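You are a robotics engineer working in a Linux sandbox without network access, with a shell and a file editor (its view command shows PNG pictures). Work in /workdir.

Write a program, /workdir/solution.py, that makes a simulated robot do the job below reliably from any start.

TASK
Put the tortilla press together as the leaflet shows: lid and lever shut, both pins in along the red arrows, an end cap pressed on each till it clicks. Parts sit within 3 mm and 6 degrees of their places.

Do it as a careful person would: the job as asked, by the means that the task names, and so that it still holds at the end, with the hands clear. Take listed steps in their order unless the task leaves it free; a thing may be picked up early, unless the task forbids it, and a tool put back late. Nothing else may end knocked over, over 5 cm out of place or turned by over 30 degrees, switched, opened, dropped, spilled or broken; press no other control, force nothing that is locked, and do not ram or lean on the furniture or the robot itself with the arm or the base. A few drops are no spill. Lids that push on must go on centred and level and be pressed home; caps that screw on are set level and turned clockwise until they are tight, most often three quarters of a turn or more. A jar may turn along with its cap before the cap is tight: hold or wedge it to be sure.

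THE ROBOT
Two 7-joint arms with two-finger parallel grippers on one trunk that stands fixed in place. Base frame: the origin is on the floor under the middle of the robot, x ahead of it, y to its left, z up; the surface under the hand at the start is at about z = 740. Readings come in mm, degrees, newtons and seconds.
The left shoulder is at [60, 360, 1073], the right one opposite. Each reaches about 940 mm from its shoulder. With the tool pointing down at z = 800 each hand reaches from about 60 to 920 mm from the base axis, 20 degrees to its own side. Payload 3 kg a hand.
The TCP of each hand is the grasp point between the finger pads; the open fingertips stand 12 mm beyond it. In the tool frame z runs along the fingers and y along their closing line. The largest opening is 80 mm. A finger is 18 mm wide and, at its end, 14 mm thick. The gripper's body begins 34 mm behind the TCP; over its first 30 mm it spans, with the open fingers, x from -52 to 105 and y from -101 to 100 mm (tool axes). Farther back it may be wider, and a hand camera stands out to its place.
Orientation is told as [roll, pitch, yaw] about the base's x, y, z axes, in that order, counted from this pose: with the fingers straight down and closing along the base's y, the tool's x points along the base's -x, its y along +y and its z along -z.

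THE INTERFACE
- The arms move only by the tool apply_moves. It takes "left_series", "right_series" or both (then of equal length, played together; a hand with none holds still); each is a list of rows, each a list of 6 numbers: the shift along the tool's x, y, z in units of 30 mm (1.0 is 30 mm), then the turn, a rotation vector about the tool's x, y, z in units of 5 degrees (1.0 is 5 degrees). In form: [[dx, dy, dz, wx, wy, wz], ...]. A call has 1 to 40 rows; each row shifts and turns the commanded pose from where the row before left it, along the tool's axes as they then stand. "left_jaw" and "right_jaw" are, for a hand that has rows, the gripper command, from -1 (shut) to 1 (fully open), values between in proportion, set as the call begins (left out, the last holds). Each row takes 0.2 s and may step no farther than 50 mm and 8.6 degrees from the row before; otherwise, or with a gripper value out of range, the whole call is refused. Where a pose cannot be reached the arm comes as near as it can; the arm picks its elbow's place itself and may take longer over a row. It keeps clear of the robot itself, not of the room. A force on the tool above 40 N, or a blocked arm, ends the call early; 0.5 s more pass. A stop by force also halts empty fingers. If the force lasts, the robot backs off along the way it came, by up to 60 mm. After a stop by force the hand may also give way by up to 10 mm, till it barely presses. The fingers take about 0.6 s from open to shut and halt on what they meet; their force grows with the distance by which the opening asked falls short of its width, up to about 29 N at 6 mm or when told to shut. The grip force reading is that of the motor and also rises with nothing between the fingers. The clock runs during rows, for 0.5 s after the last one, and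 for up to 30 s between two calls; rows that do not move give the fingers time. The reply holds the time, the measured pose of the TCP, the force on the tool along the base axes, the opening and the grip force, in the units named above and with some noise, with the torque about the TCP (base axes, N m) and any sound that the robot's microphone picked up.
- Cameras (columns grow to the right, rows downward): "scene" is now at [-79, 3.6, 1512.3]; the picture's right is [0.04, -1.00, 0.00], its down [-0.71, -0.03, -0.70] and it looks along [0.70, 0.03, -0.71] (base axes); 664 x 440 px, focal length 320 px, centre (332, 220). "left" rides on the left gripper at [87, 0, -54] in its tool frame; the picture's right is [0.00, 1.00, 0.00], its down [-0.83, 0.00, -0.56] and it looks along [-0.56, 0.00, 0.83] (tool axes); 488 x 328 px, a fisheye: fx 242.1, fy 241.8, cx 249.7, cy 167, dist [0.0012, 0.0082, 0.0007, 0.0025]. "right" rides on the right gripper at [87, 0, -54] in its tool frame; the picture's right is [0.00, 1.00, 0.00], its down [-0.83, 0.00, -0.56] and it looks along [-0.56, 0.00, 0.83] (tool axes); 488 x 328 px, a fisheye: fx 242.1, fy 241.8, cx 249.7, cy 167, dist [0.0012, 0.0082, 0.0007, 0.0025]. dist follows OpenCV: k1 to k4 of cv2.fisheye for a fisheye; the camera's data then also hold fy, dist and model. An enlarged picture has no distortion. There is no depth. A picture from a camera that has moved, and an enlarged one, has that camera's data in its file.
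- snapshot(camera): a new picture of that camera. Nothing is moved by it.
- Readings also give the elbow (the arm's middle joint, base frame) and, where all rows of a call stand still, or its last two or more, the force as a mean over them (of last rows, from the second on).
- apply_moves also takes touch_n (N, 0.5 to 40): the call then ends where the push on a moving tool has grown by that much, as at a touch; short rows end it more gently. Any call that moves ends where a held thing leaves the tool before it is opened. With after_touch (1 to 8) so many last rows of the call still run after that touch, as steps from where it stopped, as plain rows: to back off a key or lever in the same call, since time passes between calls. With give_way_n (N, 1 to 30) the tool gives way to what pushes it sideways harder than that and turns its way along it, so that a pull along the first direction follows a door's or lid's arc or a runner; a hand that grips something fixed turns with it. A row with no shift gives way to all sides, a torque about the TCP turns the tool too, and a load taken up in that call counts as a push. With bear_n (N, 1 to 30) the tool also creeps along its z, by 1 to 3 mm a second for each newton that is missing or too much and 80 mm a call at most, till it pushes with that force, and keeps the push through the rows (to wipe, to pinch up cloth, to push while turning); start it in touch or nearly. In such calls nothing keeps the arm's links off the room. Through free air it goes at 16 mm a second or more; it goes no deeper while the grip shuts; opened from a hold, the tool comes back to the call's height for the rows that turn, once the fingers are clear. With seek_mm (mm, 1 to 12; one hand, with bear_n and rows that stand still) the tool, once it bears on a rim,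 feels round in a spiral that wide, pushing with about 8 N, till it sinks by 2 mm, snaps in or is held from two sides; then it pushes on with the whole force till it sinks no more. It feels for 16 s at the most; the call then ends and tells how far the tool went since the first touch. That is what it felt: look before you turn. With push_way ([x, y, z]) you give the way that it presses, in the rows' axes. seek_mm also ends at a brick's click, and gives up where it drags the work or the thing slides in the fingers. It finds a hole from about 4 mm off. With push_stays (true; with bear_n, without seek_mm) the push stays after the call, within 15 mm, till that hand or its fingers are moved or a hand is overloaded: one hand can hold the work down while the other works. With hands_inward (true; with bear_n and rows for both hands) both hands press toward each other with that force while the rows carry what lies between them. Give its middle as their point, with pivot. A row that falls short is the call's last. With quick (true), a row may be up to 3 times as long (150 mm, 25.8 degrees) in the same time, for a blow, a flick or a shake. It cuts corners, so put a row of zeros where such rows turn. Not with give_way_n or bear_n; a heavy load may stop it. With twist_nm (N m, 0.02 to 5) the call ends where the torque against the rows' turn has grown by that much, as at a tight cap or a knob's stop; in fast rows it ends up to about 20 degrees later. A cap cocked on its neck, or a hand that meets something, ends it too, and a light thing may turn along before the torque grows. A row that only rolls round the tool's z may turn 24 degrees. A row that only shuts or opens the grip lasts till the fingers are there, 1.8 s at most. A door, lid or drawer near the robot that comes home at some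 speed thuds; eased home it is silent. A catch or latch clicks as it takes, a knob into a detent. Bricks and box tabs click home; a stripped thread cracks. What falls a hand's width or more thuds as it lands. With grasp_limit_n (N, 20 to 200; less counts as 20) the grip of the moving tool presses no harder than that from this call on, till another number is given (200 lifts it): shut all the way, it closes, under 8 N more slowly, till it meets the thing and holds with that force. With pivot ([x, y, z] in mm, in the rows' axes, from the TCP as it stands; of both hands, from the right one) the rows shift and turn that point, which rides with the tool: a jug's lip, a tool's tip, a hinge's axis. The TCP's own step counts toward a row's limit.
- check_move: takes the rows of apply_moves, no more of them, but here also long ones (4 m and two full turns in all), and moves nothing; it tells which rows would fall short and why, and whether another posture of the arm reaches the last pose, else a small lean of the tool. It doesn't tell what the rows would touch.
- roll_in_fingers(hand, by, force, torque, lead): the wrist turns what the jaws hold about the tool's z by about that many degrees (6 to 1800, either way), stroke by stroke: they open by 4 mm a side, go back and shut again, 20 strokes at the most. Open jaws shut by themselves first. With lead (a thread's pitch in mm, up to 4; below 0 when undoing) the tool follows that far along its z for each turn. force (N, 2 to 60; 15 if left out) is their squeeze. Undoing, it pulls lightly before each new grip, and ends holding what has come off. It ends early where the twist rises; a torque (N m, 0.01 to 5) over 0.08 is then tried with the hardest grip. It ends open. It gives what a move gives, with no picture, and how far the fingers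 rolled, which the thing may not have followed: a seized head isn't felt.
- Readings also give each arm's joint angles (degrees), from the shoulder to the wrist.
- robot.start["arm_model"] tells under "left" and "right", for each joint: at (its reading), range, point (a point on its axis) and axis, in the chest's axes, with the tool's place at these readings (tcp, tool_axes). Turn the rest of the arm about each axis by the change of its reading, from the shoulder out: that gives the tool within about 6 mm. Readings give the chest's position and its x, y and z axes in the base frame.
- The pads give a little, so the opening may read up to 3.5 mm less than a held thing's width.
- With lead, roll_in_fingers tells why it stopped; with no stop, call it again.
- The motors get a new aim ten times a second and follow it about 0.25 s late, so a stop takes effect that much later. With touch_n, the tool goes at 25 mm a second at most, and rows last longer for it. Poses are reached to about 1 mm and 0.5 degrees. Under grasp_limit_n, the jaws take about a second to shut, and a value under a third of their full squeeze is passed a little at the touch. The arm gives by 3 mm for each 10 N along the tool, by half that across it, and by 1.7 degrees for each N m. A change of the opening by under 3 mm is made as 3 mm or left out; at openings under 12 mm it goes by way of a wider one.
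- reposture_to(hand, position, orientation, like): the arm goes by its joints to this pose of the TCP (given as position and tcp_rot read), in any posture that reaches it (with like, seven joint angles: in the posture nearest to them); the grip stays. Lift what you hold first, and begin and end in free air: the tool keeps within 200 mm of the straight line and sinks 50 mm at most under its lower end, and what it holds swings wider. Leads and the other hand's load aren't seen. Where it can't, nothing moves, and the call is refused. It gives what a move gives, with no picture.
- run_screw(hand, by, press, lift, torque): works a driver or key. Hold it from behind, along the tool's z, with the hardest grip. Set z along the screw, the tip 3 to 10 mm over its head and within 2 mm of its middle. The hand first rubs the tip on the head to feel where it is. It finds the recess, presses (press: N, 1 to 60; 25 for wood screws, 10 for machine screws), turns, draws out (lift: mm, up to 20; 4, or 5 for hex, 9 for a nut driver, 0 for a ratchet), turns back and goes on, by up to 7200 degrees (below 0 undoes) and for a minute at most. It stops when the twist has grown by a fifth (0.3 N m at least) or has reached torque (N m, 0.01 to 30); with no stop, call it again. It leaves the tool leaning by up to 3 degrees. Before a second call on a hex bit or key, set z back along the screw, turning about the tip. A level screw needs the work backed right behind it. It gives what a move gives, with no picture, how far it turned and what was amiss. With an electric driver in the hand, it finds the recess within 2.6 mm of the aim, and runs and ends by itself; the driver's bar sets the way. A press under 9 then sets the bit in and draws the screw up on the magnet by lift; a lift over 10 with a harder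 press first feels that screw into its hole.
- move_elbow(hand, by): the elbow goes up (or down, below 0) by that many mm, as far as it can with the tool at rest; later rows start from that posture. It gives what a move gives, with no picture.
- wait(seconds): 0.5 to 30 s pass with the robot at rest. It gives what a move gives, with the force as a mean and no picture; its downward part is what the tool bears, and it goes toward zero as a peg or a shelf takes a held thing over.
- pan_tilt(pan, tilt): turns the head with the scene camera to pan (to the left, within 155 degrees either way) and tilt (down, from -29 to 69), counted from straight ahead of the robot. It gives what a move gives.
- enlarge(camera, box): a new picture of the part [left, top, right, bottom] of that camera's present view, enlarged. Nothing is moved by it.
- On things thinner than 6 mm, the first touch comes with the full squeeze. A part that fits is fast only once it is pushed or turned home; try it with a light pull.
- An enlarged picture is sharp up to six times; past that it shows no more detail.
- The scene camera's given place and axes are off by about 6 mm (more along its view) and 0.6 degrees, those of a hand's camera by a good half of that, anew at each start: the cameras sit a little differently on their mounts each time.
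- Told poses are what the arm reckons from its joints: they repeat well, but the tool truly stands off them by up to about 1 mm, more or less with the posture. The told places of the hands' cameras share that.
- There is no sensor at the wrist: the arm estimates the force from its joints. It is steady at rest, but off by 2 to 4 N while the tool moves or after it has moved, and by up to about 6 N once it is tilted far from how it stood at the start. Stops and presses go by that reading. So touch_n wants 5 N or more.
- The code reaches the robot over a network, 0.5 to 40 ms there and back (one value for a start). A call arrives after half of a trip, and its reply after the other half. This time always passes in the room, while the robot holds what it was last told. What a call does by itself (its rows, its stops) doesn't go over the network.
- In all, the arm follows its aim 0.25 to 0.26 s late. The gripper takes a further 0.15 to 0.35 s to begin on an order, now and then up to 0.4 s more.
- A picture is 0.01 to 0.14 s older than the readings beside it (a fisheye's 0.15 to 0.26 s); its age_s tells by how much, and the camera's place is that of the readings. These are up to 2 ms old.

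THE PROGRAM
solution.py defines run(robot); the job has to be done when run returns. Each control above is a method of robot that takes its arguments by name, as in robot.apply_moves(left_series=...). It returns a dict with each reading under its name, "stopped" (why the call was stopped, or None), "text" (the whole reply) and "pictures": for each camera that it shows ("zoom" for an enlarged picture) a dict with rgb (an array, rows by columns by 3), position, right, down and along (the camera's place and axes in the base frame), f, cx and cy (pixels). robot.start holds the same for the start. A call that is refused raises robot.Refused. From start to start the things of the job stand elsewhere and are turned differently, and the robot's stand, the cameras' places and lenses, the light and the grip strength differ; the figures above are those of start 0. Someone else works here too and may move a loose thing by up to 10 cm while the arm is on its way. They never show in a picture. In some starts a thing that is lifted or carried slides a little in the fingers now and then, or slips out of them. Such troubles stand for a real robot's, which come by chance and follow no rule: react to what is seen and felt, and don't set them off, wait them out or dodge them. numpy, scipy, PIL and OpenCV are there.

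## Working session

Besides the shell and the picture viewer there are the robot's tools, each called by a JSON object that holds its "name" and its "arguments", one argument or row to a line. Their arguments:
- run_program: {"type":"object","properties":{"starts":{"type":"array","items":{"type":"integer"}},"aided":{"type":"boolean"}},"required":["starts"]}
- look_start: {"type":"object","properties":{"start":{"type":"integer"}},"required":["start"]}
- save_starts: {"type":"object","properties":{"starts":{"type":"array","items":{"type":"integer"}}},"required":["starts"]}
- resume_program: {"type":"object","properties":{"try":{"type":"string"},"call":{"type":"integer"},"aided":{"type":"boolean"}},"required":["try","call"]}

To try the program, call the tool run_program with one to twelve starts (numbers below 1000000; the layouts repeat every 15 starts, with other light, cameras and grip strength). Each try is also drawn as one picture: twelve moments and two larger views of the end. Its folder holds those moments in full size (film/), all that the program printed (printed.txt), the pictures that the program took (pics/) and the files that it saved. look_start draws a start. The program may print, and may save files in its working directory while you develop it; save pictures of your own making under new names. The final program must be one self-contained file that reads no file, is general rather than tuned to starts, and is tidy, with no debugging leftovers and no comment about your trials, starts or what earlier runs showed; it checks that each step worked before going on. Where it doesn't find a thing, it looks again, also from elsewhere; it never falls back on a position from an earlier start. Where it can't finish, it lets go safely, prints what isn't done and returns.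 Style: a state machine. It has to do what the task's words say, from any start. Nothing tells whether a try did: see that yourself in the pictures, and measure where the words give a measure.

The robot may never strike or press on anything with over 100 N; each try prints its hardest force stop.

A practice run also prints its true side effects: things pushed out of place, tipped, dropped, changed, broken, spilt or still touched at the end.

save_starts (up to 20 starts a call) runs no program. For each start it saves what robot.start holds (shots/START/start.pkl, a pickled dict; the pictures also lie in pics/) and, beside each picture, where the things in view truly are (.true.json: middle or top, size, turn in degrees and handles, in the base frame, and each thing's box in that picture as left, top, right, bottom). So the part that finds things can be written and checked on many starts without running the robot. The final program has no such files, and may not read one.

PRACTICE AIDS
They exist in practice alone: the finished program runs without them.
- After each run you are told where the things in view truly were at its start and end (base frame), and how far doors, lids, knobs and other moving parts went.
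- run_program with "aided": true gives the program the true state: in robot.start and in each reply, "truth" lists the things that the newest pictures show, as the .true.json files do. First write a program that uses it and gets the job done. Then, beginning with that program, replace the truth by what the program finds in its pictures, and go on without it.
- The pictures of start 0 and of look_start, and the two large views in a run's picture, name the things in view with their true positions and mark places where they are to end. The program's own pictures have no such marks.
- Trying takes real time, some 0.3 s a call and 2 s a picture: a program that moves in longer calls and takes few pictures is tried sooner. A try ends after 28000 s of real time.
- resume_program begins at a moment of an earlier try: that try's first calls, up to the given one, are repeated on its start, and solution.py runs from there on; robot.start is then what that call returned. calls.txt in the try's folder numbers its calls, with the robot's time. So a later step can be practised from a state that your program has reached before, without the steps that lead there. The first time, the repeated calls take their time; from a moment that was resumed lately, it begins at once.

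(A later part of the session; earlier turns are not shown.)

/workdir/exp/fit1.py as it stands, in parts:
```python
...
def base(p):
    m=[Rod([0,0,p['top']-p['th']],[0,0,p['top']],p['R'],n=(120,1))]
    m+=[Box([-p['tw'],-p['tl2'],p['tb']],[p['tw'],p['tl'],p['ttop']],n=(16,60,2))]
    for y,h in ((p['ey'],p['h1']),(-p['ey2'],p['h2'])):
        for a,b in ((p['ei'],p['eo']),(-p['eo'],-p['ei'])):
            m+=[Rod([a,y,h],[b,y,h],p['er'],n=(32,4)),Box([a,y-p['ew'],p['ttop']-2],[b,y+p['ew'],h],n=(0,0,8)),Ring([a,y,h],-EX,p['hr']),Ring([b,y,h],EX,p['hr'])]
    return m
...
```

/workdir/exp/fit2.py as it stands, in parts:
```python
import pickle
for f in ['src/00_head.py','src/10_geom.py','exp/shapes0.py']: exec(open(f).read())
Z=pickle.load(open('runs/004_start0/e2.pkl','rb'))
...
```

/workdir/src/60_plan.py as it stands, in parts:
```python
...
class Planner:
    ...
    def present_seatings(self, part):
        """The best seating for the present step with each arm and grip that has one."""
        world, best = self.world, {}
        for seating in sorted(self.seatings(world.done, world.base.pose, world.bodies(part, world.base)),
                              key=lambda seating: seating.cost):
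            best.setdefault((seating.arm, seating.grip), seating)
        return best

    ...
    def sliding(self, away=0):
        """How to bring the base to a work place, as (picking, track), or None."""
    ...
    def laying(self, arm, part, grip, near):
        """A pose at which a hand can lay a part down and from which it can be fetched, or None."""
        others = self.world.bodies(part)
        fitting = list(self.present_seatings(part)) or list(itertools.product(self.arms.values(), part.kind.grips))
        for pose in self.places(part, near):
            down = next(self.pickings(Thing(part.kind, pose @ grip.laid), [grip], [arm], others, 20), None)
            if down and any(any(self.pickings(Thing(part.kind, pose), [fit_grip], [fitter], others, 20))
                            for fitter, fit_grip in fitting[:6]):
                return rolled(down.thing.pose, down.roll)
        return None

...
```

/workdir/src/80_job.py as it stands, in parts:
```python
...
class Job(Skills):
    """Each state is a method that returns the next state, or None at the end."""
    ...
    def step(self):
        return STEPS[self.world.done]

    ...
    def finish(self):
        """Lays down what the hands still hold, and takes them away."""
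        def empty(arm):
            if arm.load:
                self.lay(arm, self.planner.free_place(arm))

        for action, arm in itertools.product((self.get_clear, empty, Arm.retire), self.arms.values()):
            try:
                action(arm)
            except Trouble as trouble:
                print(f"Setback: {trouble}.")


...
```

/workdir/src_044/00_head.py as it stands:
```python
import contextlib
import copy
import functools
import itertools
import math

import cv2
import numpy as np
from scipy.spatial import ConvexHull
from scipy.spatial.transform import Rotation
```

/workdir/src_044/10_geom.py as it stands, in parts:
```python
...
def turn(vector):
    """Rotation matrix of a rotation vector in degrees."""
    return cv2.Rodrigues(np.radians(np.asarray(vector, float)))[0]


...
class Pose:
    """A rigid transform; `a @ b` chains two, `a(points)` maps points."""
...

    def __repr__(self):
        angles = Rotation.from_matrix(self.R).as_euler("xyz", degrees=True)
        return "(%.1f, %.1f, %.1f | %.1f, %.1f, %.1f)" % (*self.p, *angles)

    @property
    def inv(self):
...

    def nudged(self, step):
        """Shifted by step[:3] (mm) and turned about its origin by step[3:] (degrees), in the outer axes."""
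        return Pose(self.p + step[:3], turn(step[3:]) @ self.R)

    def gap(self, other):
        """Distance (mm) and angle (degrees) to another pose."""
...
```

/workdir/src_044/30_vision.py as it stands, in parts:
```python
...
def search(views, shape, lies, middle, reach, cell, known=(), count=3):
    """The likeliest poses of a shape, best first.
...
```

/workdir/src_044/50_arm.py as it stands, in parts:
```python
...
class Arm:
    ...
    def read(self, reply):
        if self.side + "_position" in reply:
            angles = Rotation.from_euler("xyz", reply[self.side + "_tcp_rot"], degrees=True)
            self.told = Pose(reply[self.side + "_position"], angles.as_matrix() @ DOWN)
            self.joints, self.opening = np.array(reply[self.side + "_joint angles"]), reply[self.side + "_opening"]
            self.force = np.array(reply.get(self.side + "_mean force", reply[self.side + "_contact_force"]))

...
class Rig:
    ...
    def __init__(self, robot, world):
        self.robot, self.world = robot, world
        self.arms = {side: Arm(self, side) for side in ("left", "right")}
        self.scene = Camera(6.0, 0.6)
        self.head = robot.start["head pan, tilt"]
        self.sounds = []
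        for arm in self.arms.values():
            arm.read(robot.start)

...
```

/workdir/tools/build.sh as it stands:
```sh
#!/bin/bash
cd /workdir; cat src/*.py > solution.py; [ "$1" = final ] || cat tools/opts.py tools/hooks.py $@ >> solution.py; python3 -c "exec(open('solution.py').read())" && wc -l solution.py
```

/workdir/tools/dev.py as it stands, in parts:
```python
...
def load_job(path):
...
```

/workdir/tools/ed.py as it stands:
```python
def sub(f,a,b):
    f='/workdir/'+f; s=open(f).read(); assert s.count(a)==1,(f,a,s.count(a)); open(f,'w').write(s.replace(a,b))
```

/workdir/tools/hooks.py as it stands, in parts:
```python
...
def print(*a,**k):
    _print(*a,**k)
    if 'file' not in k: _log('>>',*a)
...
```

View /workdir/v/a.png

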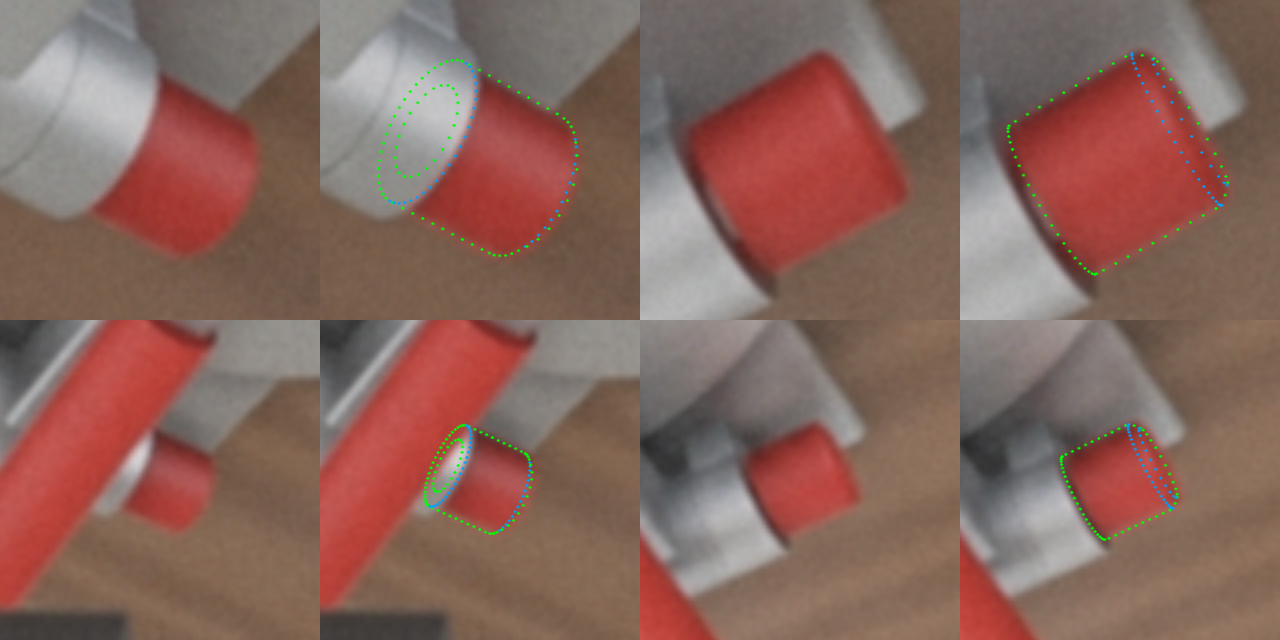

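```bash
cd /workdir && grep -n -B8 -A6 "stopped" runs/045_start144/log.txt | cut -c1-230 | head -50; grep -n -B6 -A3 "stopped" runs/044_start129/log.txt | cut -c1-230 | grep -v touch | head -30
```

```text
58-  106   press (697.2, 96.2, 739.9 | 0.0, -0.0, -58.7) truth-est [-0.4 -0.7  0.1]
59-  108   feel left (611.5, 44.0, 835.9 | 180.0, -0.0, 31.3)  e [-0.2  0.7 -0.6] F [0.24 0.56 1.89]
60-  114    fit v[18] BASE 0.75 835mm d(0.3,0.1)
61-  114    fit v[18] BASE 0.75 838mm d(0.3,0.0)
62-  114   press (696.9, 96.3, 739.7 | 0.0, -0.0, -58.6) truth-est [-0.1 -0.8  0.3]
63-  115   feel left (611.2, 44.0, 825.6 | 180.0, -0.0, 31.4)  e [-0.3  0.1 -0.3] F [0.62 0.21 0.55]
64-  119   feel left (611.2, 44.0, 805.6 | 180.0, -0.0, 31.4)  e [-0.3 -0.   0.1] F [ 0.32 -0.03  1.  ]
65-  126   jaws left 0 48.0
66:  142   ! {'stopped': 'stopped in row 7 (left hand): the force on the tool passed its limit a'}
67-  145   jaws left 80 80.0
68-  151   travel left (559.4, 177.0, 959.8 | 180.0, 0.0, 159.9) e [0.6 0.6 0.9]
69-  153    fit v[19] BASE 0.77 1482mm d(1.1,0.3)
70-  153    fit v[19] BASE 0.57 1524mm d(1.4,0.3)
71-  153    fit v[19] BASE 0.77 1479mm d(0.1,0.0)
72-  153    fit v[19] BASE 0.77 1482mm d(0.1,0.0)
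--
107-  210   load (0.2, -0.6, 0.6 | -0.5, -0.1, 0.1) lid truth-est [-0.4  0.  -0.5] basez 739.9
108-  210    fit v[25] BASE 0.69 243mm d(0.5,0.0)
109-  210   ears [-0.3 -0.2  0.3]
110-  215   feel left (668.2, 136.4, 822.9 | -180.0, -0.5, -20.3)  e [-0.  -0.3  0.1] F [ 1.18 -0.56 -1.43]
111-  224    fit v[26] LID 0.80
112-  224   load (0.1, -0.5, 0.3 | -0.3, -0.2, 0.0) lid truth-est [ 0.   0.4 -0.8] basez 740.2
113-  224    fit v[26] BASE 0.71 187mm d(0.2,0.0)
114-  224   ears [-0.4 -0.4  0.3]
115:  234   ! {'stopped': 'stopped in row 9 (left hand): the force on the tool changed by as much'}
116-  234   feel left (668.0, 136.5, 793.1 | -179.8, -0.3, -20.2) touch e [0.  0.3 2.6] F [-0.4 -0.1 -0.8]
117-  235   jaws left 40 39.7
118-  238 CHECK done 0 call 137 MB 200
119-  242   travel left (644.1, 119.2, 919.8 | -180.0, 0.0, -165.2) e [-0.2 -0.6  1.2]
120-  247   travel left (661.0, 165.1, 919.8 | 180.0, 0.0, 124.8) e [-0.1 -0.6 -0.1]
121-  248    fit v[27, 28] BASE 0.68 1107mm d(0.2,0.0) LID 0.65 1540mm d(0.6,0.4)
84-  170    fit v[23] BASE 0.75 836mm d(0.6,0.0)
85-  170    fit v[23] BASE 0.76 842mm d(0.2,0.0)
86-  170   press (647.8, 130.4, 739.8 | 0.0, 0.0, -61.5) truth-est [ 0.  -1.   0.2]
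87-  171   feel left (559.6, 82.5, 825.8 | -180.0, -0.0, 28.5)  e [-0.2 -0.2 -0.1] F [ 0.51 -0.87  0.37]
88-  174   feel left (559.6, 82.5, 805.8 | -180.0, -0.0, 28.5)  e [-0.1  0.   0.4] F [ 1.26 -3.56  0.49]
89-  179   jaws left 0 47.9
90:  181   ! {'stopped': 'stopped in row 3 (left hand): the force on the tool passed its limit a'}
91:  181 >> Setback: the left arm was stopped: stopped in row 3 (left hand): the force on the tool passed its limit at 40 N (the readings are from after the stop); the commanded pose is now the measured one.
92-  181 RECOVER done 0 call 106 MB 207
93-  182   jaws left 80 79.9
94-  183   jaws left 89.9 79.9
--
141-  254   ears [0.5 0.4 0.2]
142-  258   feel left (680.5, 149.5, 823.6 | -180.0, 0.1, 28.2)  e [0.5 0.3 0.9] F [-0.22 -1.06 -2.15]
143-  267    fit v[33] LID 0.75
144-  267   load (0.0, 0.1, -0.1 | -0.0, 0.0, 0.0) lid truth-est [ 0.4 -0.7 -1.2] basez 740.6
145-  267    fit v[33] BASE 0.63 200mm d(0.5,0.0)
146-  267   ears [ 0.6 -0.   0.1]
147:  273   ! {'stopped': 'stopped in row 10 (left hand): the force on the tool changed by as muc'}
149-  275   jaws left 40 40.0
150-  276 CHECK done 0 call 173 MB 207
--
556-  717   load (-0.1, 1.5, -0.3 | -4.4, -0.0, 0.0) cap truth-est [0.2 0.5 0.1] basez 740.4
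557-  717    fit v[83] BASE 0.84 83mm d(0.4,0.0)
558-  717   ears [-0.   1.   0.6]
559-  724   feel left (539.0, 119.7, 811.2 | 179.9, 29.4, 117.5)  e [-0.6  0.8 -0.1] F [-0.52 -2.26 -2.5 ]
560-  726   both (array([538.9, 120. , 811.1]), array([-2.28, -0.47, -3.28]), 16.9) (array([579.6,  40.3, 807.5]), array([ 1.87, -3.99,  1.37]), 0.0)
561-  728   both (array([539.1, 119.7, 811. ]), array([-4.52,  2.12, -1.23]), 16.9) (array([579.3,  40.2, 807.7]), array([ 2.34, -6.05,  1.59]), 0.0)
562:  729   ! {'stopped': 'stopped in row 2 (left hand): the arm was blocked (arm near the other '}
563-  729   both (array([538.9, 119.8, 811. ]), array([-1.6, -2.9, -0.8]), 16.9) (array([579.5,  39.8, 807.7]), array([ 0.1, -1.9,  1.7]), 0.0)
```

```bash
cd /workdir && sed -n 78,92p runs/045_start144/calls.txt | cut -c1-420; sed -n 556,585p runs/044_start129/log.txt | cut -c1-260; grep -c "arm near the other" runs/04[1-5]*/log.txt | grep -v ":0"; grep "blocked" runs/044_start129/calls.txt | cut -c1-900
```

```text
78 103.9 s apply_moves
79 106.2 s apply_moves
80 111.9 s apply_moves
81 114.1 s apply_moves
82 116.7 s apply_moves
83 118.4 s apply_moves
84 119.9 s apply_moves
85 126.2 s apply_moves
86 127.2 s wait
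87 127.3 s enlarge
88 128.5 s wait
89 128.6 s enlarge
90 131.4 s apply_moves
91 132.5 s wait
92 132.5 s enlarge
  717   load (-0.1, 1.5, -0.3 | -4.4, -0.0, 0.0) cap truth-est [0.2 0.5 0.1] basez 740.4
  717    fit v[83] BASE 0.84 83mm d(0.4,0.0)
  717   ears [-0.   1.   0.6]
  724   feel left (539.0, 119.7, 811.2 | 179.9, 29.4, 117.5)  e [-0.6  0.8 -0.1] F [-0.52 -2.26 -2.5 ]
  726   both (array([538.9, 120. , 811.1]), array([-2.28, -0.47, -3.28]), 16.9) (array([579.6,  40.3, 807.5]), array([ 1.87, -3.99,  1.37]), 0.0)
  728   both (array([539.1, 119.7, 811. ]), array([-4.52,  2.12, -1.23]), 16.9) (array([579.3,  40.2, 807.7]), array([ 2.34, -6.05,  1.59]), 0.0)
  729   ! {'stopped': 'stopped in row 2 (left hand): the arm was blocked (arm near the other '}
  729   both (array([538.9, 119.8, 811. ]), array([-1.6, -2.9, -0.8]), 16.9) (array([579.5,  39.8, 807.7]), array([ 0.1, -1.9,  1.7]), 0.0)
  731   both (array([539.2, 119.6, 810.5]), array([-1.33,  0.2 , -1.25]), 16.9) (array([579.4,  40. , 808. ]), array([ 1.49, -3.44,  1.77]), 0.0)
  733   both (array([539.5, 119.6, 810.9]), array([-3.72,  1.87, -2.89]), 16.9) (array([580. ,  40.4, 808.2]), array([ 2.29, -5.81,  1.14]), 0.0)
  736   both (array([539.8, 119.4, 810.4]), array([-4.58,  4.06, -2.33]), 16.9) (array([580. ,  40.5, 808.2]), array([ 2.92, -8.81,  0.54]), 0.0)
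  738   both (array([540.1, 119. , 810.4]), array([-6.76,  6.43, -1.44]), 16.9) (array([580.1,  40.1, 808.3]), array([  4.61, -10.64,   0.54]), 0.0)
  741   ! {'heard': 'snap'}
  741   both (array([540. , 118.7, 810.1]), array([-7.79,  7.69, -1.46]), 16.9) (array([580. ,  40.6, 808.3]), array([  4.41, -12.57,   0.28]), 0.0)
  744   both (array([539.3, 119.4, 810.4]), array([-2.22, -1.59, -1.55]), 16.9) (array([579.4,  41.4, 808.6]), array([ 1.11, -3.69,  0.95]), 0.0)
  747   jaws left 26 25.9
  753 CHECK done 5 call 538 MB 207
  758   travel left (557.2, 71.2, 904.9 | 180.0, 0.0, -117.4) e [-0.7  0.3  0.1]
  761   travel left (546.5, 91.7, 904.9 | 180.0, 0.0, 172.6) e [-0.2  0.  -0.1]
  763    fit v[84, 85] BASE 0.70 1572mm d(0.7,0.1) LID 0.72 1193mm d(0.8,0.0) PIN 0.53 85mm d(0.2,0.0) CAP 0.65 91mm d(0.6,0.0) LEVER 0.58 843mm d(0.9,0.4) PIN 0.65 133mm d(0.5,0.0) CAP 0.80 161mm d(1.5,0.4)
  763    fit v[84, 85] BASE 0.71 1608mm d(0.6,0.0) LID 0.70 1192mm d(0.6,0.2) PIN 0.55 82mm d(0.6,0.1) CAP 0.69 91mm d(0.5,0.1) LEVER 0.62 847mm d(0.6,0.0) PIN 0.69 133mm d(0.6,0.1) CAP 0.82 160mm d(0.6,0.5)
  763   press (645.9, 131.2, 740.1 | 0.1, -0.0, -62.5) truth-est [ 1.  -0.7 -0.1] (1.3, 0.4, 27.9 | -0.0, 0.0, 0.3) (-0.3, -99.8, 60.7 | -0.2, -0.0, -0.3)
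  763   seated cap of the lever True (-33.4, -100.5, 60.7 | 0.2, -0.0, -90.1) [0.9 0.3 0.2]
  763 PLAN done 6 call 545 MB 207
  763 CENTRE done 6 call 545 MB 207
  765   travel left (615.9, 73.5, 959.8 | 180.0, 0.0, -117.5) e [ 0.4 -0.4  0.6]
  768   travel left (581.4, 139.6, 959.8 | 180.0, 0.0, 172.5) e [-0.1  0.3 -0.8]
  770    fit v[86, 87] BASE 0.77 1721mm d(0.5,0.0) LID 0.78 1414mm d(1.5,0.2) PIN 0.67 133mm d(0.1,0.0) CAP 0.75 157mm d(0.2,0.0) LEVER 0.61 1046mm d(0.3,0.4) PIN 0.70 136mm d(0.4,0.0) CAP 0.78 160mm d(0.5,0.0)
  770    fit v[86, 87] BASE 0.78 1691mm d(0.0,0.0) LID 0.78 1416mm d(0.2,0.2) PIN 0.79 104mm d(0.5,0.0) CAP 0.77 157mm d(0.4,0.0) LEVER 0.61 1048mm d(0.6,0.0) PIN 0.70 136mm d(0.4,0.0) CAP 0.81 161mm d(0.4,0.0)
  770   press (645.6, 130.9, 740.1 | 0.1, -0.0, -62.5) truth-est [ 1.3 -0.4 -0.1] (1.4, 0.3, 28.0 | 0.0, 0.0, 0.4) (-0.4, -100.5, 60.9 | -0.2, -0.0, -0.4)
runs/043_start118/log.txt:1
runs/044_start129/log.txt:1
```

```bash
cd /workdir && cat > solution.py <<'EOF'
def run(robot):
    s=robot.start
    print({k:v for k,v in s.items() if k.startswith('left')})
    r=robot.wait(seconds=0.5)
    print({k:v for k,v in r.items() if k.startswith('left')})
    robot.snapshot(camera='left')
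    robot.enlarge(camera='scene',box=[200,150,400,282])
    for i in range(6):
        r=robot.apply_moves(left_series=[[0,0,1/30,0,0,0],[0]*6,[0]*6])
        print(r['left_position'],r['left_tcp_rot'],r['left_contact_force'],r['left_wrist_torque'],r['stopped'])
        if r['stopped']: break
EOF
grep -n "table" runs/045_start144/log.txt | head -3; python3 - <<'EOF'
import sys; sys.path.insert(0,'/workdir/tools'); exec(open('/workdir/tools/dev.py').read())
import glob
j=load_job(glob.glob('/workdir/runs/045_start144/states/*_move_base.pkl')[0].split('runs/')[1]); print(j.world.table.pose,[(t.name,t.pose) for t in j.world.things])
p,tr=j.planner.sliding(); print(p.tool,tr)
EOF
```

```text
(509.4, 73.8, 740.2 | 0.0, -0.0, 0.2) [('base', (697.1, 95.8, 740.2 | -0.0, -0.0, -58.5)), ('leaflet', (1031.0, 120.2, 740.0 | -0.0, 0.0, 4.6)), ('lid', (782.7, 383.6, 738.2 | 0.2, 0.3, 136.8)), ('lever', (908.8, -374.3, 749.5 | -1.6, -2.0, 11.8)), ('lever rest', (811.4, -280.7, 740.0 | 0.0, 0.0, 123.1)), ('pin rest', (702.2, -100.7, 740.0 | -0.0, 0.0, -6.0)), ('cap rest', (587.8, 310.9, 739.9 | 0.0, 0.0, 86.5)), ('pin', (736.0, -132.8, 769.6 | -0.8, -0.0, -6.6)), ('cap', (585.0, 281.3, 768.9 | -0.4, -0.0, 177.8)), ('pin', (665.5, -125.0, 770.0 | -1.3, -0.0, -7.0)), ('cap', (587.7, 340.6, 769.0 | 1.6, -0.0, 179.5))]
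(611.4, 43.4, 806.2 | 180.0, 0.0, 31.5) [(693.7, 98.5, 740.2 | -0.0, -0.0, -61.1), (690.4, 101.2, 740.2 | -0.0, -0.0, -63.7), (687.0, 103.9, 740.2 | -0.0, -0.0, -66.3), (683.7, 106.6, 740.2 | -0.0, -0.0, -68.8), (680.3, 109.3, 740.2 | -0.0, -0.0, -71.4), (676.9, 112.0, 740.2 | -0.0, -0.0, -74.0), (673.6, 114.7, 740.2 | -0.0, -0.0, -76.5), (670.2, 117.5, 740.2 | -0.0, -0.0, -79.1), (666.9, 120.2, 740.2 | -0.0, -0.0, -81.7), (663.5, 122.9, 740.2 | -0.0, -0.0, -84.3), (660.2, 125.6, 740.2 | -0.0, -0.0, -86.8), (656.8, 128.3, 740.2 | -0.0, -0.0, -89.4), (653.5, 131.0, 740.2 | -0.0, -0.0, -92.0), (650.1, 133.7, 740.2 | -0.0, -0.0, -94.6), (646.8, 136.4, 740.2 | -0.0, -0.0, -97.1), (643.4, 139.2, 740.2 | -0.0, -0.0, -99.7), (640.1, 141.9, 740.2 | -0.0, -0.0, -102.3), (636.7, 144.6, 740.2 | -0.0, -0.0, -104.9), (633.4, 147.3, 740.2 | -0.0, -0.0, -107.4), (630.0, 150.0, 740.2 | -0.0, -0.0, -110.0)]
```

{"name": "resume_program", "arguments": {
  "try": "045_start144",
  "call": 80,
  "aided": true
}}

```text
start 144: the program ran to its end; ended at 121 s after 9 calls; force stops 0; side effects: press base is still touched; picture: runs/046_start144/film.png
truly, at the start (base frame, mm): press base middle [696.0, 95.0, 776.0], turned -59.0 degrees; press lid middle [772.0, 374.0, 753.0], turned 137.0 degrees; press lever middle [874.0, -268.0, 762.0], turned 13.0 degrees; hinge pin middle [668.0, -92.0, 770.0], turned -6.0 degrees; hinge pin middle [737.0, -99.0, 770.0], turned -6.0 degrees; end cap middle [591.0, 343.0, 769.0], turned 176.0 degrees; end cap middle [587.0, 283.0, 769.0], turned 176.0 degrees; cap rest middle [590.0, 313.0, 751.0], turned -94.0 degrees; pin rest middle [702.0, -98.0, 755.0], turned -96.0 degrees; lever rest middle [809.0, -276.0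, 751.0], turned -57.0 degrees
truly, at the end (base frame, mm): press base middle [629.0, 149.0, 776.0], turned -110.0 degrees; press lid middle [772.0, 374.0, 753.0], turned 137.0 degrees; press lever middle [874.0, -268.0, 762.0], turned 13.0 degrees; hinge pin middle [668.0, -92.0, 770.0], turned -6.0 degrees; hinge pin middle [737.0, -99.0, 770.0], turned -6.0 degrees; end cap middle [591.0, 343.0, 769.0], turned 176.0 degrees; end cap middle [587.0, 283.0, 769.0], turned 176.0 degrees; cap rest middle [590.0, 313.0, 751.0], turned -94.0 degrees; pin rest middle [702.0, -98.0, 755.0], turned -96.0 degrees
{'left_position': [536.0, 184.8, 809.9], 'left_tcp_rot': [0.1, -0.3, 159.7], 'left_contact_force': [0.2, -0.2, -1.5], 'left_mean force': [0.42, -0.16, -1.48], 'left_wrist_torque': [0.06, -0.25, 0.01], 'left_opening': 48.0, 'left_finger_force': 38.6, 'left_joint angles': [-6.1, 23.7, 23.7, 134.4, -21.9, 25.6, -164.6], 'left_elbow': [259.1, 348.0, 1331.9], "left joints allow a turn about the tool's z of": [70.0, -340.0]}
{'left_position': [536.0, 184.8, 809.9], 'left_tcp_rot': [0.1, -0.4, 159.7], 'left_contact_force': [0.0, -0.2, -1.4], 'left_mean force': [0.07, -0.28, -1.37], 'left_wrist_torque': [0.1, -0.26, -0.02], 'left_opening': 48.0, 'left_finger_force': 39.0, 'left_joint angles': [-6.1, 23.7, 23.7, 134.4, -21.9, 25.6, -164.6], 'left_elbow': [259.1, 348.0, 1331.9]}
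[535.9, 184.8, 809.5] [0.1, -0.2, 159.7] [-1.1, 0.0, -0.1] [0.11, -0.29, -0.09] None
[535.2, 184.7, 808.8] [0.1, 0.0, 159.7] [-2.3, 0.2, 1.4] [-0.24, -0.06, -0.2] None
[535.5, 184.5, 807.3] [0.0, 0.0, 160.0] [-0.7, 0.6, 0.2] [0.14, -0.03, 0.09] None
[535.7, 184.8, 807.3] [0.0, 0.0, 159.9] [3.0, -0.9, -0.1] [-0.04, 0.24, -0.16] None
[535.6, 184.4, 807.3] [0.0, 0.0, 159.7] [-2.9, 0.2, 7.2] [0.45, 0.09, 0.22] None
[535.8, 184.3, 807.3] [0.0, 0.0, 159.7] [-0.4, 2.9, 5.7] [-0.28, 0.02, 0.27] None
```

```bash
cd /workdir && python3 - <<'EOF'
import sys; sys.path.insert(0,'tools')
from ed import sub
sub('src/80_job.py','''            except Trouble as trouble:
                print(f"Setback: {trouble}.")
''','''            except Exception as trouble:        # the other hand is still to be taken away
                print(f"Setback: {trouble}.")
''')
sub('src/60_plan.py','''        fitting = list(self.present_seatings(part)) or list(itertools.product(self.arms.values(), part.kind.grips))
''','''        fitting = list(self.present_seatings(part)) if self.world.base.pose else []
        fitting = fitting or list(itertools.product(self.arms.values(), part.kind.grips))
''')
EOF
tools/build.sh final; head -30 solution.py; python3 -m pyflakes solution.py 2>&1 | head; python3 - <<'EOF'
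import ast,re,collections
src=open('/workdir/solution.py').read(); t=ast.parse(src)
names=collections.Counter(re.findall(r'[A-Za-z_][A-Za-z_0-9]*',src))
defs=set()
for n in ast.walk(t):
    if isinstance(n,(ast.FunctionDef,ast.ClassDef)): defs.add(n.name)
    if isinstance(n,ast.Name) and isinstance(n.ctx,ast.Store): defs.add(n.id)
    if isinstance(n,ast.Attribute) and isinstance(n.ctx,ast.Store): defs.add(n.attr)
print([d for d in defs if names[d]<2])
# attributes stored but never loaded
st={n.attr for n in ast.walk(t) if isinstance(n,ast.Attribute) and isinstance(n.ctx,ast.Store)}
ld={n.attr for n in ast.walk(t) if isinstance(n,ast.Attribute) and isinstance(n.ctx,ast.Load)}
print('attrs never read',st-ld)
for f in ast.walk(t):
    if isinstance(f,ast.FunctionDef):
        s={n.id for n in ast.walk(f) if isinstance(n,ast.Name) and isinstance(n.ctx,ast.Store)}|{a.arg for a in f.args.args}
        l={n.id for n in ast.walk(f) if isinstance(n,ast.Name) and isinstance(n.ctx,ast.Load)}
        u=s-l-{'_','self'}
        if u: print(f.name,u)
print(max(len(l) for l in src.split('\n')))
print([l for l in src.split('\n') if re.search(r'(?i)\b(trial|start \d|run \d|debug|todo|truth|open\()',l)])
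EOF
```

```text
2185 solution.py
import contextlib
import copy
import functools
import heapq
import itertools
import math

import cv2
import numpy as np
from scipy.spatial import ConvexHull
from scipy.spatial.transform import Rotation

# ---------------------------------------------------------------- geometry

EX, EY, EZ = np.eye(3)
DOWN = np.diag([-1.0, 1.0, -1.0])       # tool axes with the fingers straight down


def unit(v):
    v = np.asarray(v, float)
    return v / np.maximum(np.linalg.norm(v, axis=-1, keepdims=True), 1e-12)


def norm(v):
    return float(np.linalg.norm(v))


def wrap(angle):
    return (angle + 180.0) % 360.0 - 180.0

python3.13: No module named pyflakes
['nudged', '__matmul__', '__call__', '__repr__']
attrs never read {'head'}
125
[]
```

```bash
cd /workdir && python3 - <<'EOF'
import sys; sys.path.insert(0,'tools')
from ed import sub
sub('src/10_geom.py','''    def __repr__(self):
        angles = Rotation.from_matrix(self.R).as_euler("xyz", degrees=True)
        return "(%.1f, %.1f, %.1f | %.1f, %.1f, %.1f)" % (*self.p, *angles)

''','')
sub('src/10_geom.py','''    def nudged(self, step):
        """Shifted by step[:3] (mm) and turned about its origin by step[3:] (degrees), in the outer axes."""
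        return Pose(self.p + step[:3], turn(step[3:]) @ self.R)

''','')
sub('src/50_arm.py','''        self.head = robot.start["head pan, tilt"]
''','')
sub('src/00_head.py','import contextlib\n','''"""Puts the tortilla press together in the leaflet's order: lid, pin, end cap, then lever, pin, end cap.

Things are found by fitting models of their outlines to the pictures. The base is slid to where both hands reach
its hinges; each part is then taken, lined up by the hand's camera, fitted by touch, and looked at in its seat.
The state machine is the class Job. Lengths are in mm, angles in degrees and forces in newtons.
"""
import contextlib
''')
R='''Pose.__repr__=lambda s:"(%.1f, %.1f, %.1f | %.1f, %.1f, %.1f)" % (*s.p, *Rotation.from_matrix(s.R).as_euler("xyz", degrees=True))\n'''
open('tools/dev.py','a').write(R)
sub('tools/hooks.py','_TR={}\n','_TR={}\n'+R)
EOF
tools/build.sh final && rm -rf src_047 && cp -r src src_047 && cp solution.py data/final_047.py; grep -n "print(" solution.py
```

```text
2182 solution.py
1856:        print("Not done: " + ", ".join(left) + "." if left else "The press is put together.")
1859:        print(f"Setback: {reason}.")
2159:        print("The lid lies {:.1f} mm and the lever {:.1f} mm off the middle.".format(*np.abs(askew)))
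2178:                print(f"Setback: {trouble}.")
```

{"name": "run_program", "arguments": {
  "starts": [210,211,212,213,214,215,216,217,218,219,220,221]
}}

```text
start 210: the program ran to its end; ended at 886 s after 579 calls; force stops 0; side effects: none; picture: runs/047_start210/film.png
truly, at the start (base frame, mm): press base middle [773.0, 83.0, 776.0], turned -74.0 degrees; press lid middle [771.0, 356.0, 753.0], turned -139.0 degrees; press lever middle [581.0, -324.0, 756.0], turned -156.0 degrees; hinge pin middle [780.0, -113.0, 770.0], turned 17.0 degrees; hinge pin middle [847.0, -92.0, 770.0], turned 17.0 degrees; end cap middle [575.0, 327.0, 769.0], turned 169.0 degrees; end cap middle [563.0, 268.0, 769.0], turned 169.0 degrees; lever rest middle [667.0, -282.0, 751.0], turned -123.0 degrees; cap rest middle [569.0, 298.0, 751.0], turned -101.0 degrees; pin rest middle [814.0, -105.0, 755.0], turned -73.0 degrees
truly, at the end (base frame, mm): press base middle [665.0, 59.0, 776.0], turned -100.0 degrees; press lid middle [680.0, 56.0, 781.0], turned -99.0 degrees; press lever middle [666.0, 58.0, 808.0], turned -99.0 degrees; hinge pin middle [762.0, 43.0, 782.0], turned -10.0 degrees; hinge pin middle [567.0, 76.0, 800.0], turned -10.0 degrees; end cap middle [573.0, 108.0, 800.0], turned 171.0 degrees; end cap middle [768.0, 75.0, 782.0], turned -8.0 degrees; cap rest middle [569.0, 298.0, 751.0], turned -101.0 degrees; lever rest middle [667.0, -282.0, 751.0], turned -123.0 degrees
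Setback: the lid had to be laid down elsewhere first.
The lid lies 0.0 mm and the lever 0.5 mm off the middle.
The press is put together.

start 211: the program ran to its end; ended at 869 s after 560 calls; force stops 0; side effects: none; picture: runs/047_start211/film.png
truly, at the start (base frame, mm): press base middle [695.0, 24.0, 776.0], turned 93.0 degrees; press lid middle [830.0, 322.0, 753.0], turned 38.0 degrees; press lever middle [839.0, -282.0, 762.0], turned 115.0 degrees; hinge pin middle [740.0, -150.0, 770.0], turned -3.0 degrees; hinge pin middle [809.0, -154.0, 770.0], turned -3.0 degrees; end cap middle [649.0, 369.0, 769.0], turned 159.0 degrees; end cap middle [627.0, 313.0, 769.0], turned 159.0 degrees; cap rest middle [639.0, 341.0, 751.0], turned -111.0 degrees; lever rest middle [743.0, -269.0, 751.0], turned -98.0 degrees; pin rest middle [774.0, -155.0, 755.0], turned -93.0 degrees
truly, at the end (base frame, mm): press base middle [683.0, 23.0, 776.0], turned -99.0 degrees; press lid middle [699.0, 21.0, 781.0], turned -99.0 degrees; press lever middle [685.0, 24.0, 808.0], turned -99.0 degrees; hinge pin middle [781.0, 7.0, 782.0], turned -9.0 degrees; hinge pin middle [585.0, 39.0, 800.0], turned -9.0 degrees; end cap middle [591.0, 72.0, 800.0], turned -9.0 degrees; end cap middle [786.0, 40.0, 782.0], turned -9.0 degrees; cap rest middle [637.0, 342.0, 751.0], turned -111.0 degrees
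Setback: the lever had to be laid down elsewhere first.
The lid lies 0.7 mm and the lever 0.5 mm off the middle.
The press is put together.

start 212: the program ran to its end; ended at 1348 s after 857 calls; force stops 0; side effects: none; picture: runs/047_start212/film.png
truly, at the start (base frame, mm): press base middle [727.0, 147.0, 776.0], turned 0.0 degrees; press lid middle [764.0, 426.0, 753.0], turned 88.0 degrees; press lever middle [678.0, -259.0, 760.0], turned 104.0 degrees; hinge pin middle [610.0, -33.0, 770.0], turned -2.0 degrees; hinge pin middle [680.0, -35.0, 770.0], turned -2.0 degrees; end cap middle [596.0, 389.0, 769.0], turned 164.0 degrees; end cap middle [579.0, 332.0, 769.0], turned 164.0 degrees; lever rest middle [663.0, -199.0, 751.0], turned -109.0 degrees; pin rest middle [644.0, -36.0, 755.0], turned -92.0 degrees; cap rest middle [588.0, 360.0, 751.0], turned -106.0 degrees
truly, at the end (base frame, mm): press base middle [665.0, 113.0, 776.0], turned -99.0 degrees; press lid middle [681.0, 111.0, 781.0], turned -99.0 degrees; press lever middle [667.0, 114.0, 808.0], turned -99.0 degrees; hinge pin middle [567.0, 128.0, 800.0], turned -10.0 degrees; hinge pin middle [763.0, 97.0, 782.0], turned -9.0 degrees; end cap middle [573.0, 161.0, 801.0], turned 171.0 degrees; end cap middle [768.0, 129.0, 782.0], turned -9.0 degrees; cap rest middle [587.0, 361.0, 751.0], turned -107.0 degrees; yellow tin middle [650.0, -730.0, 749.0], turned -84.0 degrees
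Setback: the base is not where it was seen.
Setback: the base had to be moved again.
Setback: the pin of the lid is 3.0 mm out, 0.3 mm aside and 0.5 degrees off.
Setback: the pin of the lever is 3.1 mm out, 0.5 mm aside and 0.2 degrees off.
Setback: the pin of the lever is 3.3 mm out, 0.6 mm aside and 0.1 degrees off.
Setback: the pin of the lever is 3.0 mm out, 0.5 mm aside and 0.2 degrees off.
Setback: the pin of the lever is 2.9 mm out, 0.4 mm aside and 0.2 degrees off.
Setback: the pin of the lever is 2.9 mm out, 0.5 mm aside and 0.2 degrees off.
Setback: the pin of the lever is 3.0 mm out, 0.5 mm aside and 0.2 degrees off.
Setback: the pin of the lever is 3.0 mm out, 0.6 mm aside and 0.1 degrees off.
Setback: the pin of the lever is 3.0 mm out, 0.5 mm aside and 0.1 degrees off.
Setback: the pin of the lever is 2.9 mm out, 0.5 mm aside and 0.2 degrees off.
Setback: the pin of the lever is 2.9 mm out, 0.5 mm aside and 0.2 degrees off.
Setback: the pin of the lever is 3.0 mm out, 0.5 mm aside and 0.1 degrees off.
Setback: the pin of the lever is 3.0 mm out, 0.5 mm aside and 0.1 degrees off.
Setback: the pin of the lever is 3.0 mm out, 0.6 mm aside and 0.2 degrees off.
Setback: the pin of the lever is 2.8 mm out, 0.5 mm aside and 0.3 degrees off.
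Setback: the pin of the lever is 2.9 mm out, 0.4 mm aside and 0.2 degrees off.
Setback: the pin of the lever is 3.0 mm out, 0.5 mm aside and 0.2 degrees off.
The lid lies 0.0 mm and the lever 0.1 mm off the middle.
The press is put together.

start 213: the program ran to its end; ended at 830 s after 530 calls; force stops 0; side effects: none; picture: runs/047_start213/film.png
truly, at the start (base frame, mm): press base middle [784.0, 143.0, 776.0], turned -97.0 degrees; press lid middle [809.0, 424.0, 753.0], turned 158.0 degrees; press lever middle [801.0, -329.0, 755.0], turned -37.0 degrees; hinge pin middle [720.0, -69.0, 770.0], turned 2.0 degrees; hinge pin middle [790.0, -66.0, 770.0], turned 2.0 degrees; end cap middle [570.0, 331.0, 769.0], turned 173.0 degrees; end cap middle [562.0, 272.0, 769.0], turned 173.0 degrees; cap rest middle [567.0, 301.0, 751.0], turned -97.0 degrees; pin rest middle [754.0, -70.0, 755.0], turned -88.0 degrees; lever rest middle [830.0, -312.0, 751.0], turned -113.0 degrees
truly, at the end (base frame, mm): press base middle [631.0, 132.0, 776.0], turned -109.0 degrees; press lid middle [646.0, 127.0, 781.0], turned -109.0 degrees; press lever middle [632.0, 132.0, 808.0], turned -109.0 degrees; hinge pin middle [725.0, 100.0, 782.0], turned -19.0 degrees; hinge pin middle [537.0, 164.0, 800.0], turned -19.0 degrees; end cap middle [548.0, 195.0, 800.0], turned 161.0 degrees; end cap middle [735.0, 132.0, 782.0], turned 161.0 degrees; cap rest middle [566.0, 301.0, 751.0], turned -97.0 degrees
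The lid lies 0.0 mm and the lever 0.0 mm off the middle.
The press is put together.

start 214: the program ran to its end; ended at 792 s after 508 calls; force stops 0; side effects: none; picture: runs/047_start214/film.png
truly, at the start (base frame, mm): press base middle [741.0, 70.0, 776.0], turned -94.0 degrees; press lid middle [734.0, 292.0, 753.0], turned -175.0 degrees; press lever middle [654.0, -312.0, 756.0], turned -117.0 degrees; hinge pin middle [701.0, -109.0, 770.0], turned -17.0 degrees; hinge pin middle [768.0, -129.0, 770.0], turned -17.0 degrees; end cap middle [569.0, 358.0, 769.0], turned -173.0 degrees; end cap middle [577.0, 299.0, 769.0], turned -173.0 degrees; cap rest middle [574.0, 329.0, 751.0], turned -82.0 degrees; lever rest middle [710.0, -239.0, 751.0], turned -87.0 degrees; pin rest middle [733.0, -121.0, 755.0], turned -107.0 degrees
truly, at the end (base frame, mm): press base middle [665.0, 79.0, 776.0], turned -109.0 degrees; press lid middle [680.0, 74.0, 781.0], turned -109.0 degrees; press lever middle [667.0, 78.0, 808.0], turned -109.0 degrees; hinge pin middle [759.0, 47.0, 782.0], turned -19.0 degrees; hinge pin middle [572.0, 111.0, 800.0], turned -19.0 degrees; end cap middle [583.0, 143.0, 800.0], turned 160.0 degrees; end cap middle [770.0, 78.0, 782.0], turned 161.0 degrees; cap rest middle [572.0, 328.0, 751.0], turned -82.0 degrees
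The lid lies 0.3 mm and the lever 0.2 mm off the middle.
The press is put together.

start 215: the program ran to its end; ended at 930 s after 560 calls; force stops 0; side effects: none; picture: runs/047_start215/film.png
truly, at the start (base frame, mm): press base middle [697.0, 46.0, 776.0], turned 86.0 degrees; press lid middle [787.0, 282.0, 753.0], turned 50.0 degrees; press lever middle [830.0, -179.0, 758.0], turned 9.0 degrees; hinge pin middle [653.0, -137.0, 770.0], turned 19.0 degrees; hinge pin middle [720.0, -114.0, 770.0], turned 19.0 degrees; end cap middle [580.0, 318.0, 769.0], turned -179.0 degrees; end cap middle [582.0, 258.0, 769.0], turned -179.0 degrees; cap rest middle [582.0, 288.0, 751.0], turned -89.0 degrees; pin rest middle [687.0, -128.0, 755.0], turned -71.0 degrees; lever rest middle [757.0, -310.0, 751.0], turned -72.0 degrees
truly, at the end (base frame, mm): press base middle [629.0, 113.0, 776.0], turned -99.0 degrees; press lid middle [644.0, 111.0, 781.0], turned -99.0 degrees; press lever middle [630.0, 113.0, 808.0], turned -99.0 degrees; hinge pin middle [531.0, 129.0, 800.0], turned -9.0 degrees; hinge pin middle [726.0, 98.0, 782.0], turned -9.0 degrees; end cap middle [536.0, 162.0, 800.0], turned 171.0 degrees; end cap middle [732.0, 130.0, 782.0], turned -9.0 degrees; cap rest middle [580.0, 288.0, 751.0], turned -89.0 degrees
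Setback: the base is not where it was seen.
Setback: the base had to be moved again.
The lid lies 0.1 mm and the lever 0.3 mm off the middle.
The press is put together.

start 216: the program ran to its end; ended at 835 s after 539 calls; force stops 0; side effects: none; picture: runs/047_start216/film.png
truly, at the start (base frame, mm): press base middle [808.0, 80.0, 776.0], turned -44.0 degrees; press lid middle [881.0, 397.0, 753.0], turned 71.0 degrees; press lever middle [795.0, -360.0, 756.0], turned -55.0 degrees; hinge pin middle [740.0, -129.0, 770.0], turned 6.0 degrees; hinge pin middle [810.0, -122.0, 770.0], turned 6.0 degrees; end cap middle [685.0, 375.0, 769.0], turned 163.0 degrees; end cap middle [668.0, 317.0, 769.0], turned 163.0 degrees; cap rest middle [677.0, 346.0, 751.0], turned -107.0 degrees; pin rest middle [775.0, -128.0, 755.0], turned -84.0 degrees
truly, at the end (base frame, mm): press base middle [720.0, 97.0, 776.0], turned -109.0 degrees; press lid middle [735.0, 92.0, 781.0], turned -109.0 degrees; press lever middle [722.0, 98.0, 808.0], turned -109.0 degrees; hinge pin middle [814.0, 65.0, 782.0], turned 161.0 degrees; hinge pin middle [627.0, 129.0, 800.0], turned -19.0 degrees; end cap middle [638.0, 161.0, 800.0], turned 161.0 degrees; end cap middle [825.0, 96.0, 782.0], turned 161.0 degrees; cap rest middle [676.0, 346.0, 751.0], turned -107.0 degrees
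Setback: the lid is not where it was seen.
The lid lies 0.3 mm and the lever 0.5 mm off the middle.
The press is put together.

start 217: the program ran to its end; ended at 834 s after 549 calls; force stops 0; side effects: none; picture: runs/047_start217/film.png
truly, at the start (base frame, mm): press base middle [691.0, 65.0, 776.0], turned 90.0 degrees; press lid middle [787.0, 381.0, 753.0], turned -63.0 degrees; press lever middle [570.0, -357.0, 756.0], turned 26.0 degrees; hinge pin middle [660.0, -152.0, 770.0], turned 27.0 degrees; hinge pin middle [722.0, -119.0, 770.0], turned 27.0 degrees; end cap middle [610.0, 379.0, 769.0], turned 178.0 degrees; end cap middle [608.0, 319.0, 769.0], turned 178.0 degrees; cap rest middle [610.0, 349.0, 751.0], turned -92.0 degrees; pin rest middle [691.0, -138.0, 755.0], turned -62.0 degrees; lever rest middle [661.0, -312.0, 751.0], turned -112.0 degrees
truly, at the end (base frame, mm): press base middle [631.0, 113.0, 776.0], turned -99.0 degrees; press lid middle [646.0, 111.0, 781.0], turned -99.0 degrees; press lever middle [632.0, 112.0, 808.0], turned -99.0 degrees; hinge pin middle [533.0, 128.0, 800.0], turned -9.0 degrees; hinge pin middle [729.0, 98.0, 782.0], turned -9.0 degrees; end cap middle [538.0, 161.0, 800.0], turned 171.0 degrees; end cap middle [734.0, 131.0, 782.0], turned 171.0 degrees; cap rest middle [609.0, 349.0, 751.0], turned -91.0 degrees; lever rest middle [661.0, -312.0, 751.0], turned -112.0 degrees
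Setback: the lid is not where it was seen.
The lid lies 0.2 mm and the lever 0.6 mm off the middle.
The press is put together.

start 218: the program ran to its end; ended at 838 s after 552 calls; force stops 0; side effects: none; picture: runs/047_start218/film.png
truly, at the start (base frame, mm): press base middle [708.0, 105.0, 776.0], turned -88.0 degrees; press lid middle [817.0, 413.0, 753.0], turned 65.0 degrees; press lever middle [824.0, -191.0, 756.0], turned 172.0 degrees; hinge pin middle [675.0, -180.0, 770.0], turned 32.0 degrees; hinge pin middle [734.0, -143.0, 770.0], turned 32.0 degrees; end cap middle [612.0, 296.0, 769.0], turned -175.0 degrees; end cap middle [617.0, 236.0, 769.0], turned -175.0 degrees; pin rest middle [705.0, -164.0, 755.0], turned -58.0 degrees; cap rest middle [615.0, 266.0, 751.0], turned -85.0 degrees; lever rest middle [733.0, -306.0, 751.0], turned -102.0 degrees
truly, at the end (base frame, mm): press base middle [645.0, 96.0, 776.0], turned -99.0 degrees; press lid middle [660.0, 94.0, 781.0], turned -99.0 degrees; press lever middle [646.0, 96.0, 808.0], turned -99.0 degrees; hinge pin middle [547.0, 112.0, 800.0], turned -9.0 degrees; hinge pin middle [743.0, 80.0, 782.0], turned -9.0 degrees; end cap middle [553.0, 144.0, 800.0], turned 170.0 degrees; end cap middle [748.0, 113.0, 782.0], turned 169.0 degrees; cap rest middle [614.0, 266.0, 751.0], turned -85.0 degrees; lever rest middle [733.0, -306.0, 751.0], turned -102.0 degrees
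Setback: the lever had to be laid down elsewhere first.
The lid lies 0.7 mm and the lever 0.2 mm off the middle.
The press is put together.

start 219: the program ran to its end; ended at 828 s after 532 calls; force stops 0; side effects: none; picture: runs/047_start219/film.png
truly, at the start (base frame, mm): press base middle [696.0, 95.0, 776.0], turned -59.0 degrees; press lid middle [772.0, 374.0, 753.0], turned 137.0 degrees; press lever middle [874.0, -268.0, 762.0], turned 13.0 degrees; hinge pin middle [668.0, -92.0, 770.0], turned -6.0 degrees; hinge pin middle [737.0, -99.0, 770.0], turned -6.0 degrees; end cap middle [591.0, 343.0, 769.0], turned 176.0 degrees; end cap middle [587.0, 283.0, 769.0], turned 176.0 degrees; cap rest middle [590.0, 313.0, 751.0], turned -94.0 degrees; pin rest middle [702.0, -98.0, 755.0], turned -96.0 degrees; lever rest middle [809.0, -276.0, 751.0], turned -57.0 degrees
truly, at the end (base frame, mm): press base middle [631.0, 151.0, 776.0], turned -109.0 degrees; press lid middle [646.0, 147.0, 781.0], turned -109.0 degrees; press lever middle [632.0, 150.0, 808.0], turned -110.0 degrees; hinge pin middle [725.0, 119.0, 782.0], turned -19.0 degrees; hinge pin middle [538.0, 184.0, 800.0], turned -19.0 degrees; end cap middle [548.0, 215.0, 800.0], turned 161.0 degrees; end cap middle [735.0, 151.0, 782.0], turned 161.0 degrees; cap rest middle [590.0, 313.0, 751.0], turned -94.0 degrees
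Setback: the base is not where it was seen.
Setback: the base had to be moved again.
The lid lies 0.3 mm and the lever 1.1 mm off the middle.
The press is put together.

start 220: the program ran to its end; ended at 789 s after 513 calls; force stops 0; side effects: none; picture: runs/047_start220/film.png
truly, at the start (base frame, mm): press base middle [727.0, 59.0, 776.0], turned 88.0 degrees; press lid middle [811.0, 302.0, 753.0], turned -87.0 degrees; press lever middle [712.0, -249.0, 762.0], turned -82.0 degrees; hinge pin middle [654.0, -121.0, 770.0], turned 9.0 degrees; hinge pin middle [723.0, -110.0, 770.0], turned 9.0 degrees; end cap middle [650.0, 334.0, 769.0], turned 161.0 degrees; end cap middle [631.0, 277.0, 769.0], turned 161.0 degrees; pin rest middle [689.0, -118.0, 755.0], turned -81.0 degrees; lever rest middle [718.0, -280.0, 751.0], turned -64.0 degrees; cap rest middle [642.0, 305.0, 751.0], turned -109.0 degrees
truly, at the end (base frame, mm): press base middle [666.0, 78.0, 776.0], turned -109.0 degrees; press lid middle [681.0, 73.0, 781.0], turned -110.0 degrees; press lever middle [668.0, 79.0, 808.0], turned -109.0 degrees; hinge pin middle [573.0, 111.0, 800.0], turned 161.0 degrees; hinge pin middle [759.0, 45.0, 782.0], turned -19.0 degrees; end cap middle [584.0, 142.0, 800.0], turned 161.0 degrees; end cap middle [770.0, 76.0, 782.0], turned 160.0 degrees; cap rest middle [641.0, 305.0, 751.0], turned -109.0 degrees
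The lid lies 0.1 mm and the lever 1.1 mm off the middle.
The press is put together.

start 221: the program ran to its end; ended at 809 s after 522 calls; force stops 0; side effects: none; picture: runs/047_start221/film.png
truly, at the start (base frame, mm): press base middle [724.0, 103.0, 776.0], turned -101.0 degrees; press lid middle [791.0, 362.0, 753.0], turned 93.0 degrees; press lever middle [789.0, -313.0, 765.0], turned -13.0 degrees; hinge pin middle [712.0, -98.0, 770.0], turned -8.0 degrees; hinge pin middle [782.0, -108.0, 770.0], turned -8.0 degrees; end cap middle [589.0, 351.0, 769.0], turned -178.0 degrees; end cap middle [591.0, 291.0, 769.0], turned -178.0 degrees; cap rest middle [591.0, 321.0, 751.0], turned -88.0 degrees; lever rest middle [783.0, -266.0, 751.0], turned -64.0 degrees; pin rest middle [746.0, -105.0, 755.0], turned -98.0 degrees
truly, at the end (base frame, mm): press base middle [647.0, 115.0, 776.0], turned -120.0 degrees; press lid middle [661.0, 108.0, 781.0], turned -119.0 degrees; press lever middle [648.0, 115.0, 808.0], turned -120.0 degrees; hinge pin middle [733.0, 66.0, 782.0], turned 151.0 degrees; hinge pin middle [561.0, 164.0, 800.0], turned -30.0 degrees; end cap middle [577.0, 192.0, 800.0], turned 150.0 degrees; end cap middle [749.0, 94.0, 782.0], turned 150.0 degrees; cap rest middle [590.0, 321.0, 751.0], turned -88.0 degrees; yellow tin middle [650.0, -780.0, 749.0], turned -84.0 degrees
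The lid lies 0.7 mm and the lever 0.4 mm off the middle.
The press is put together.
```

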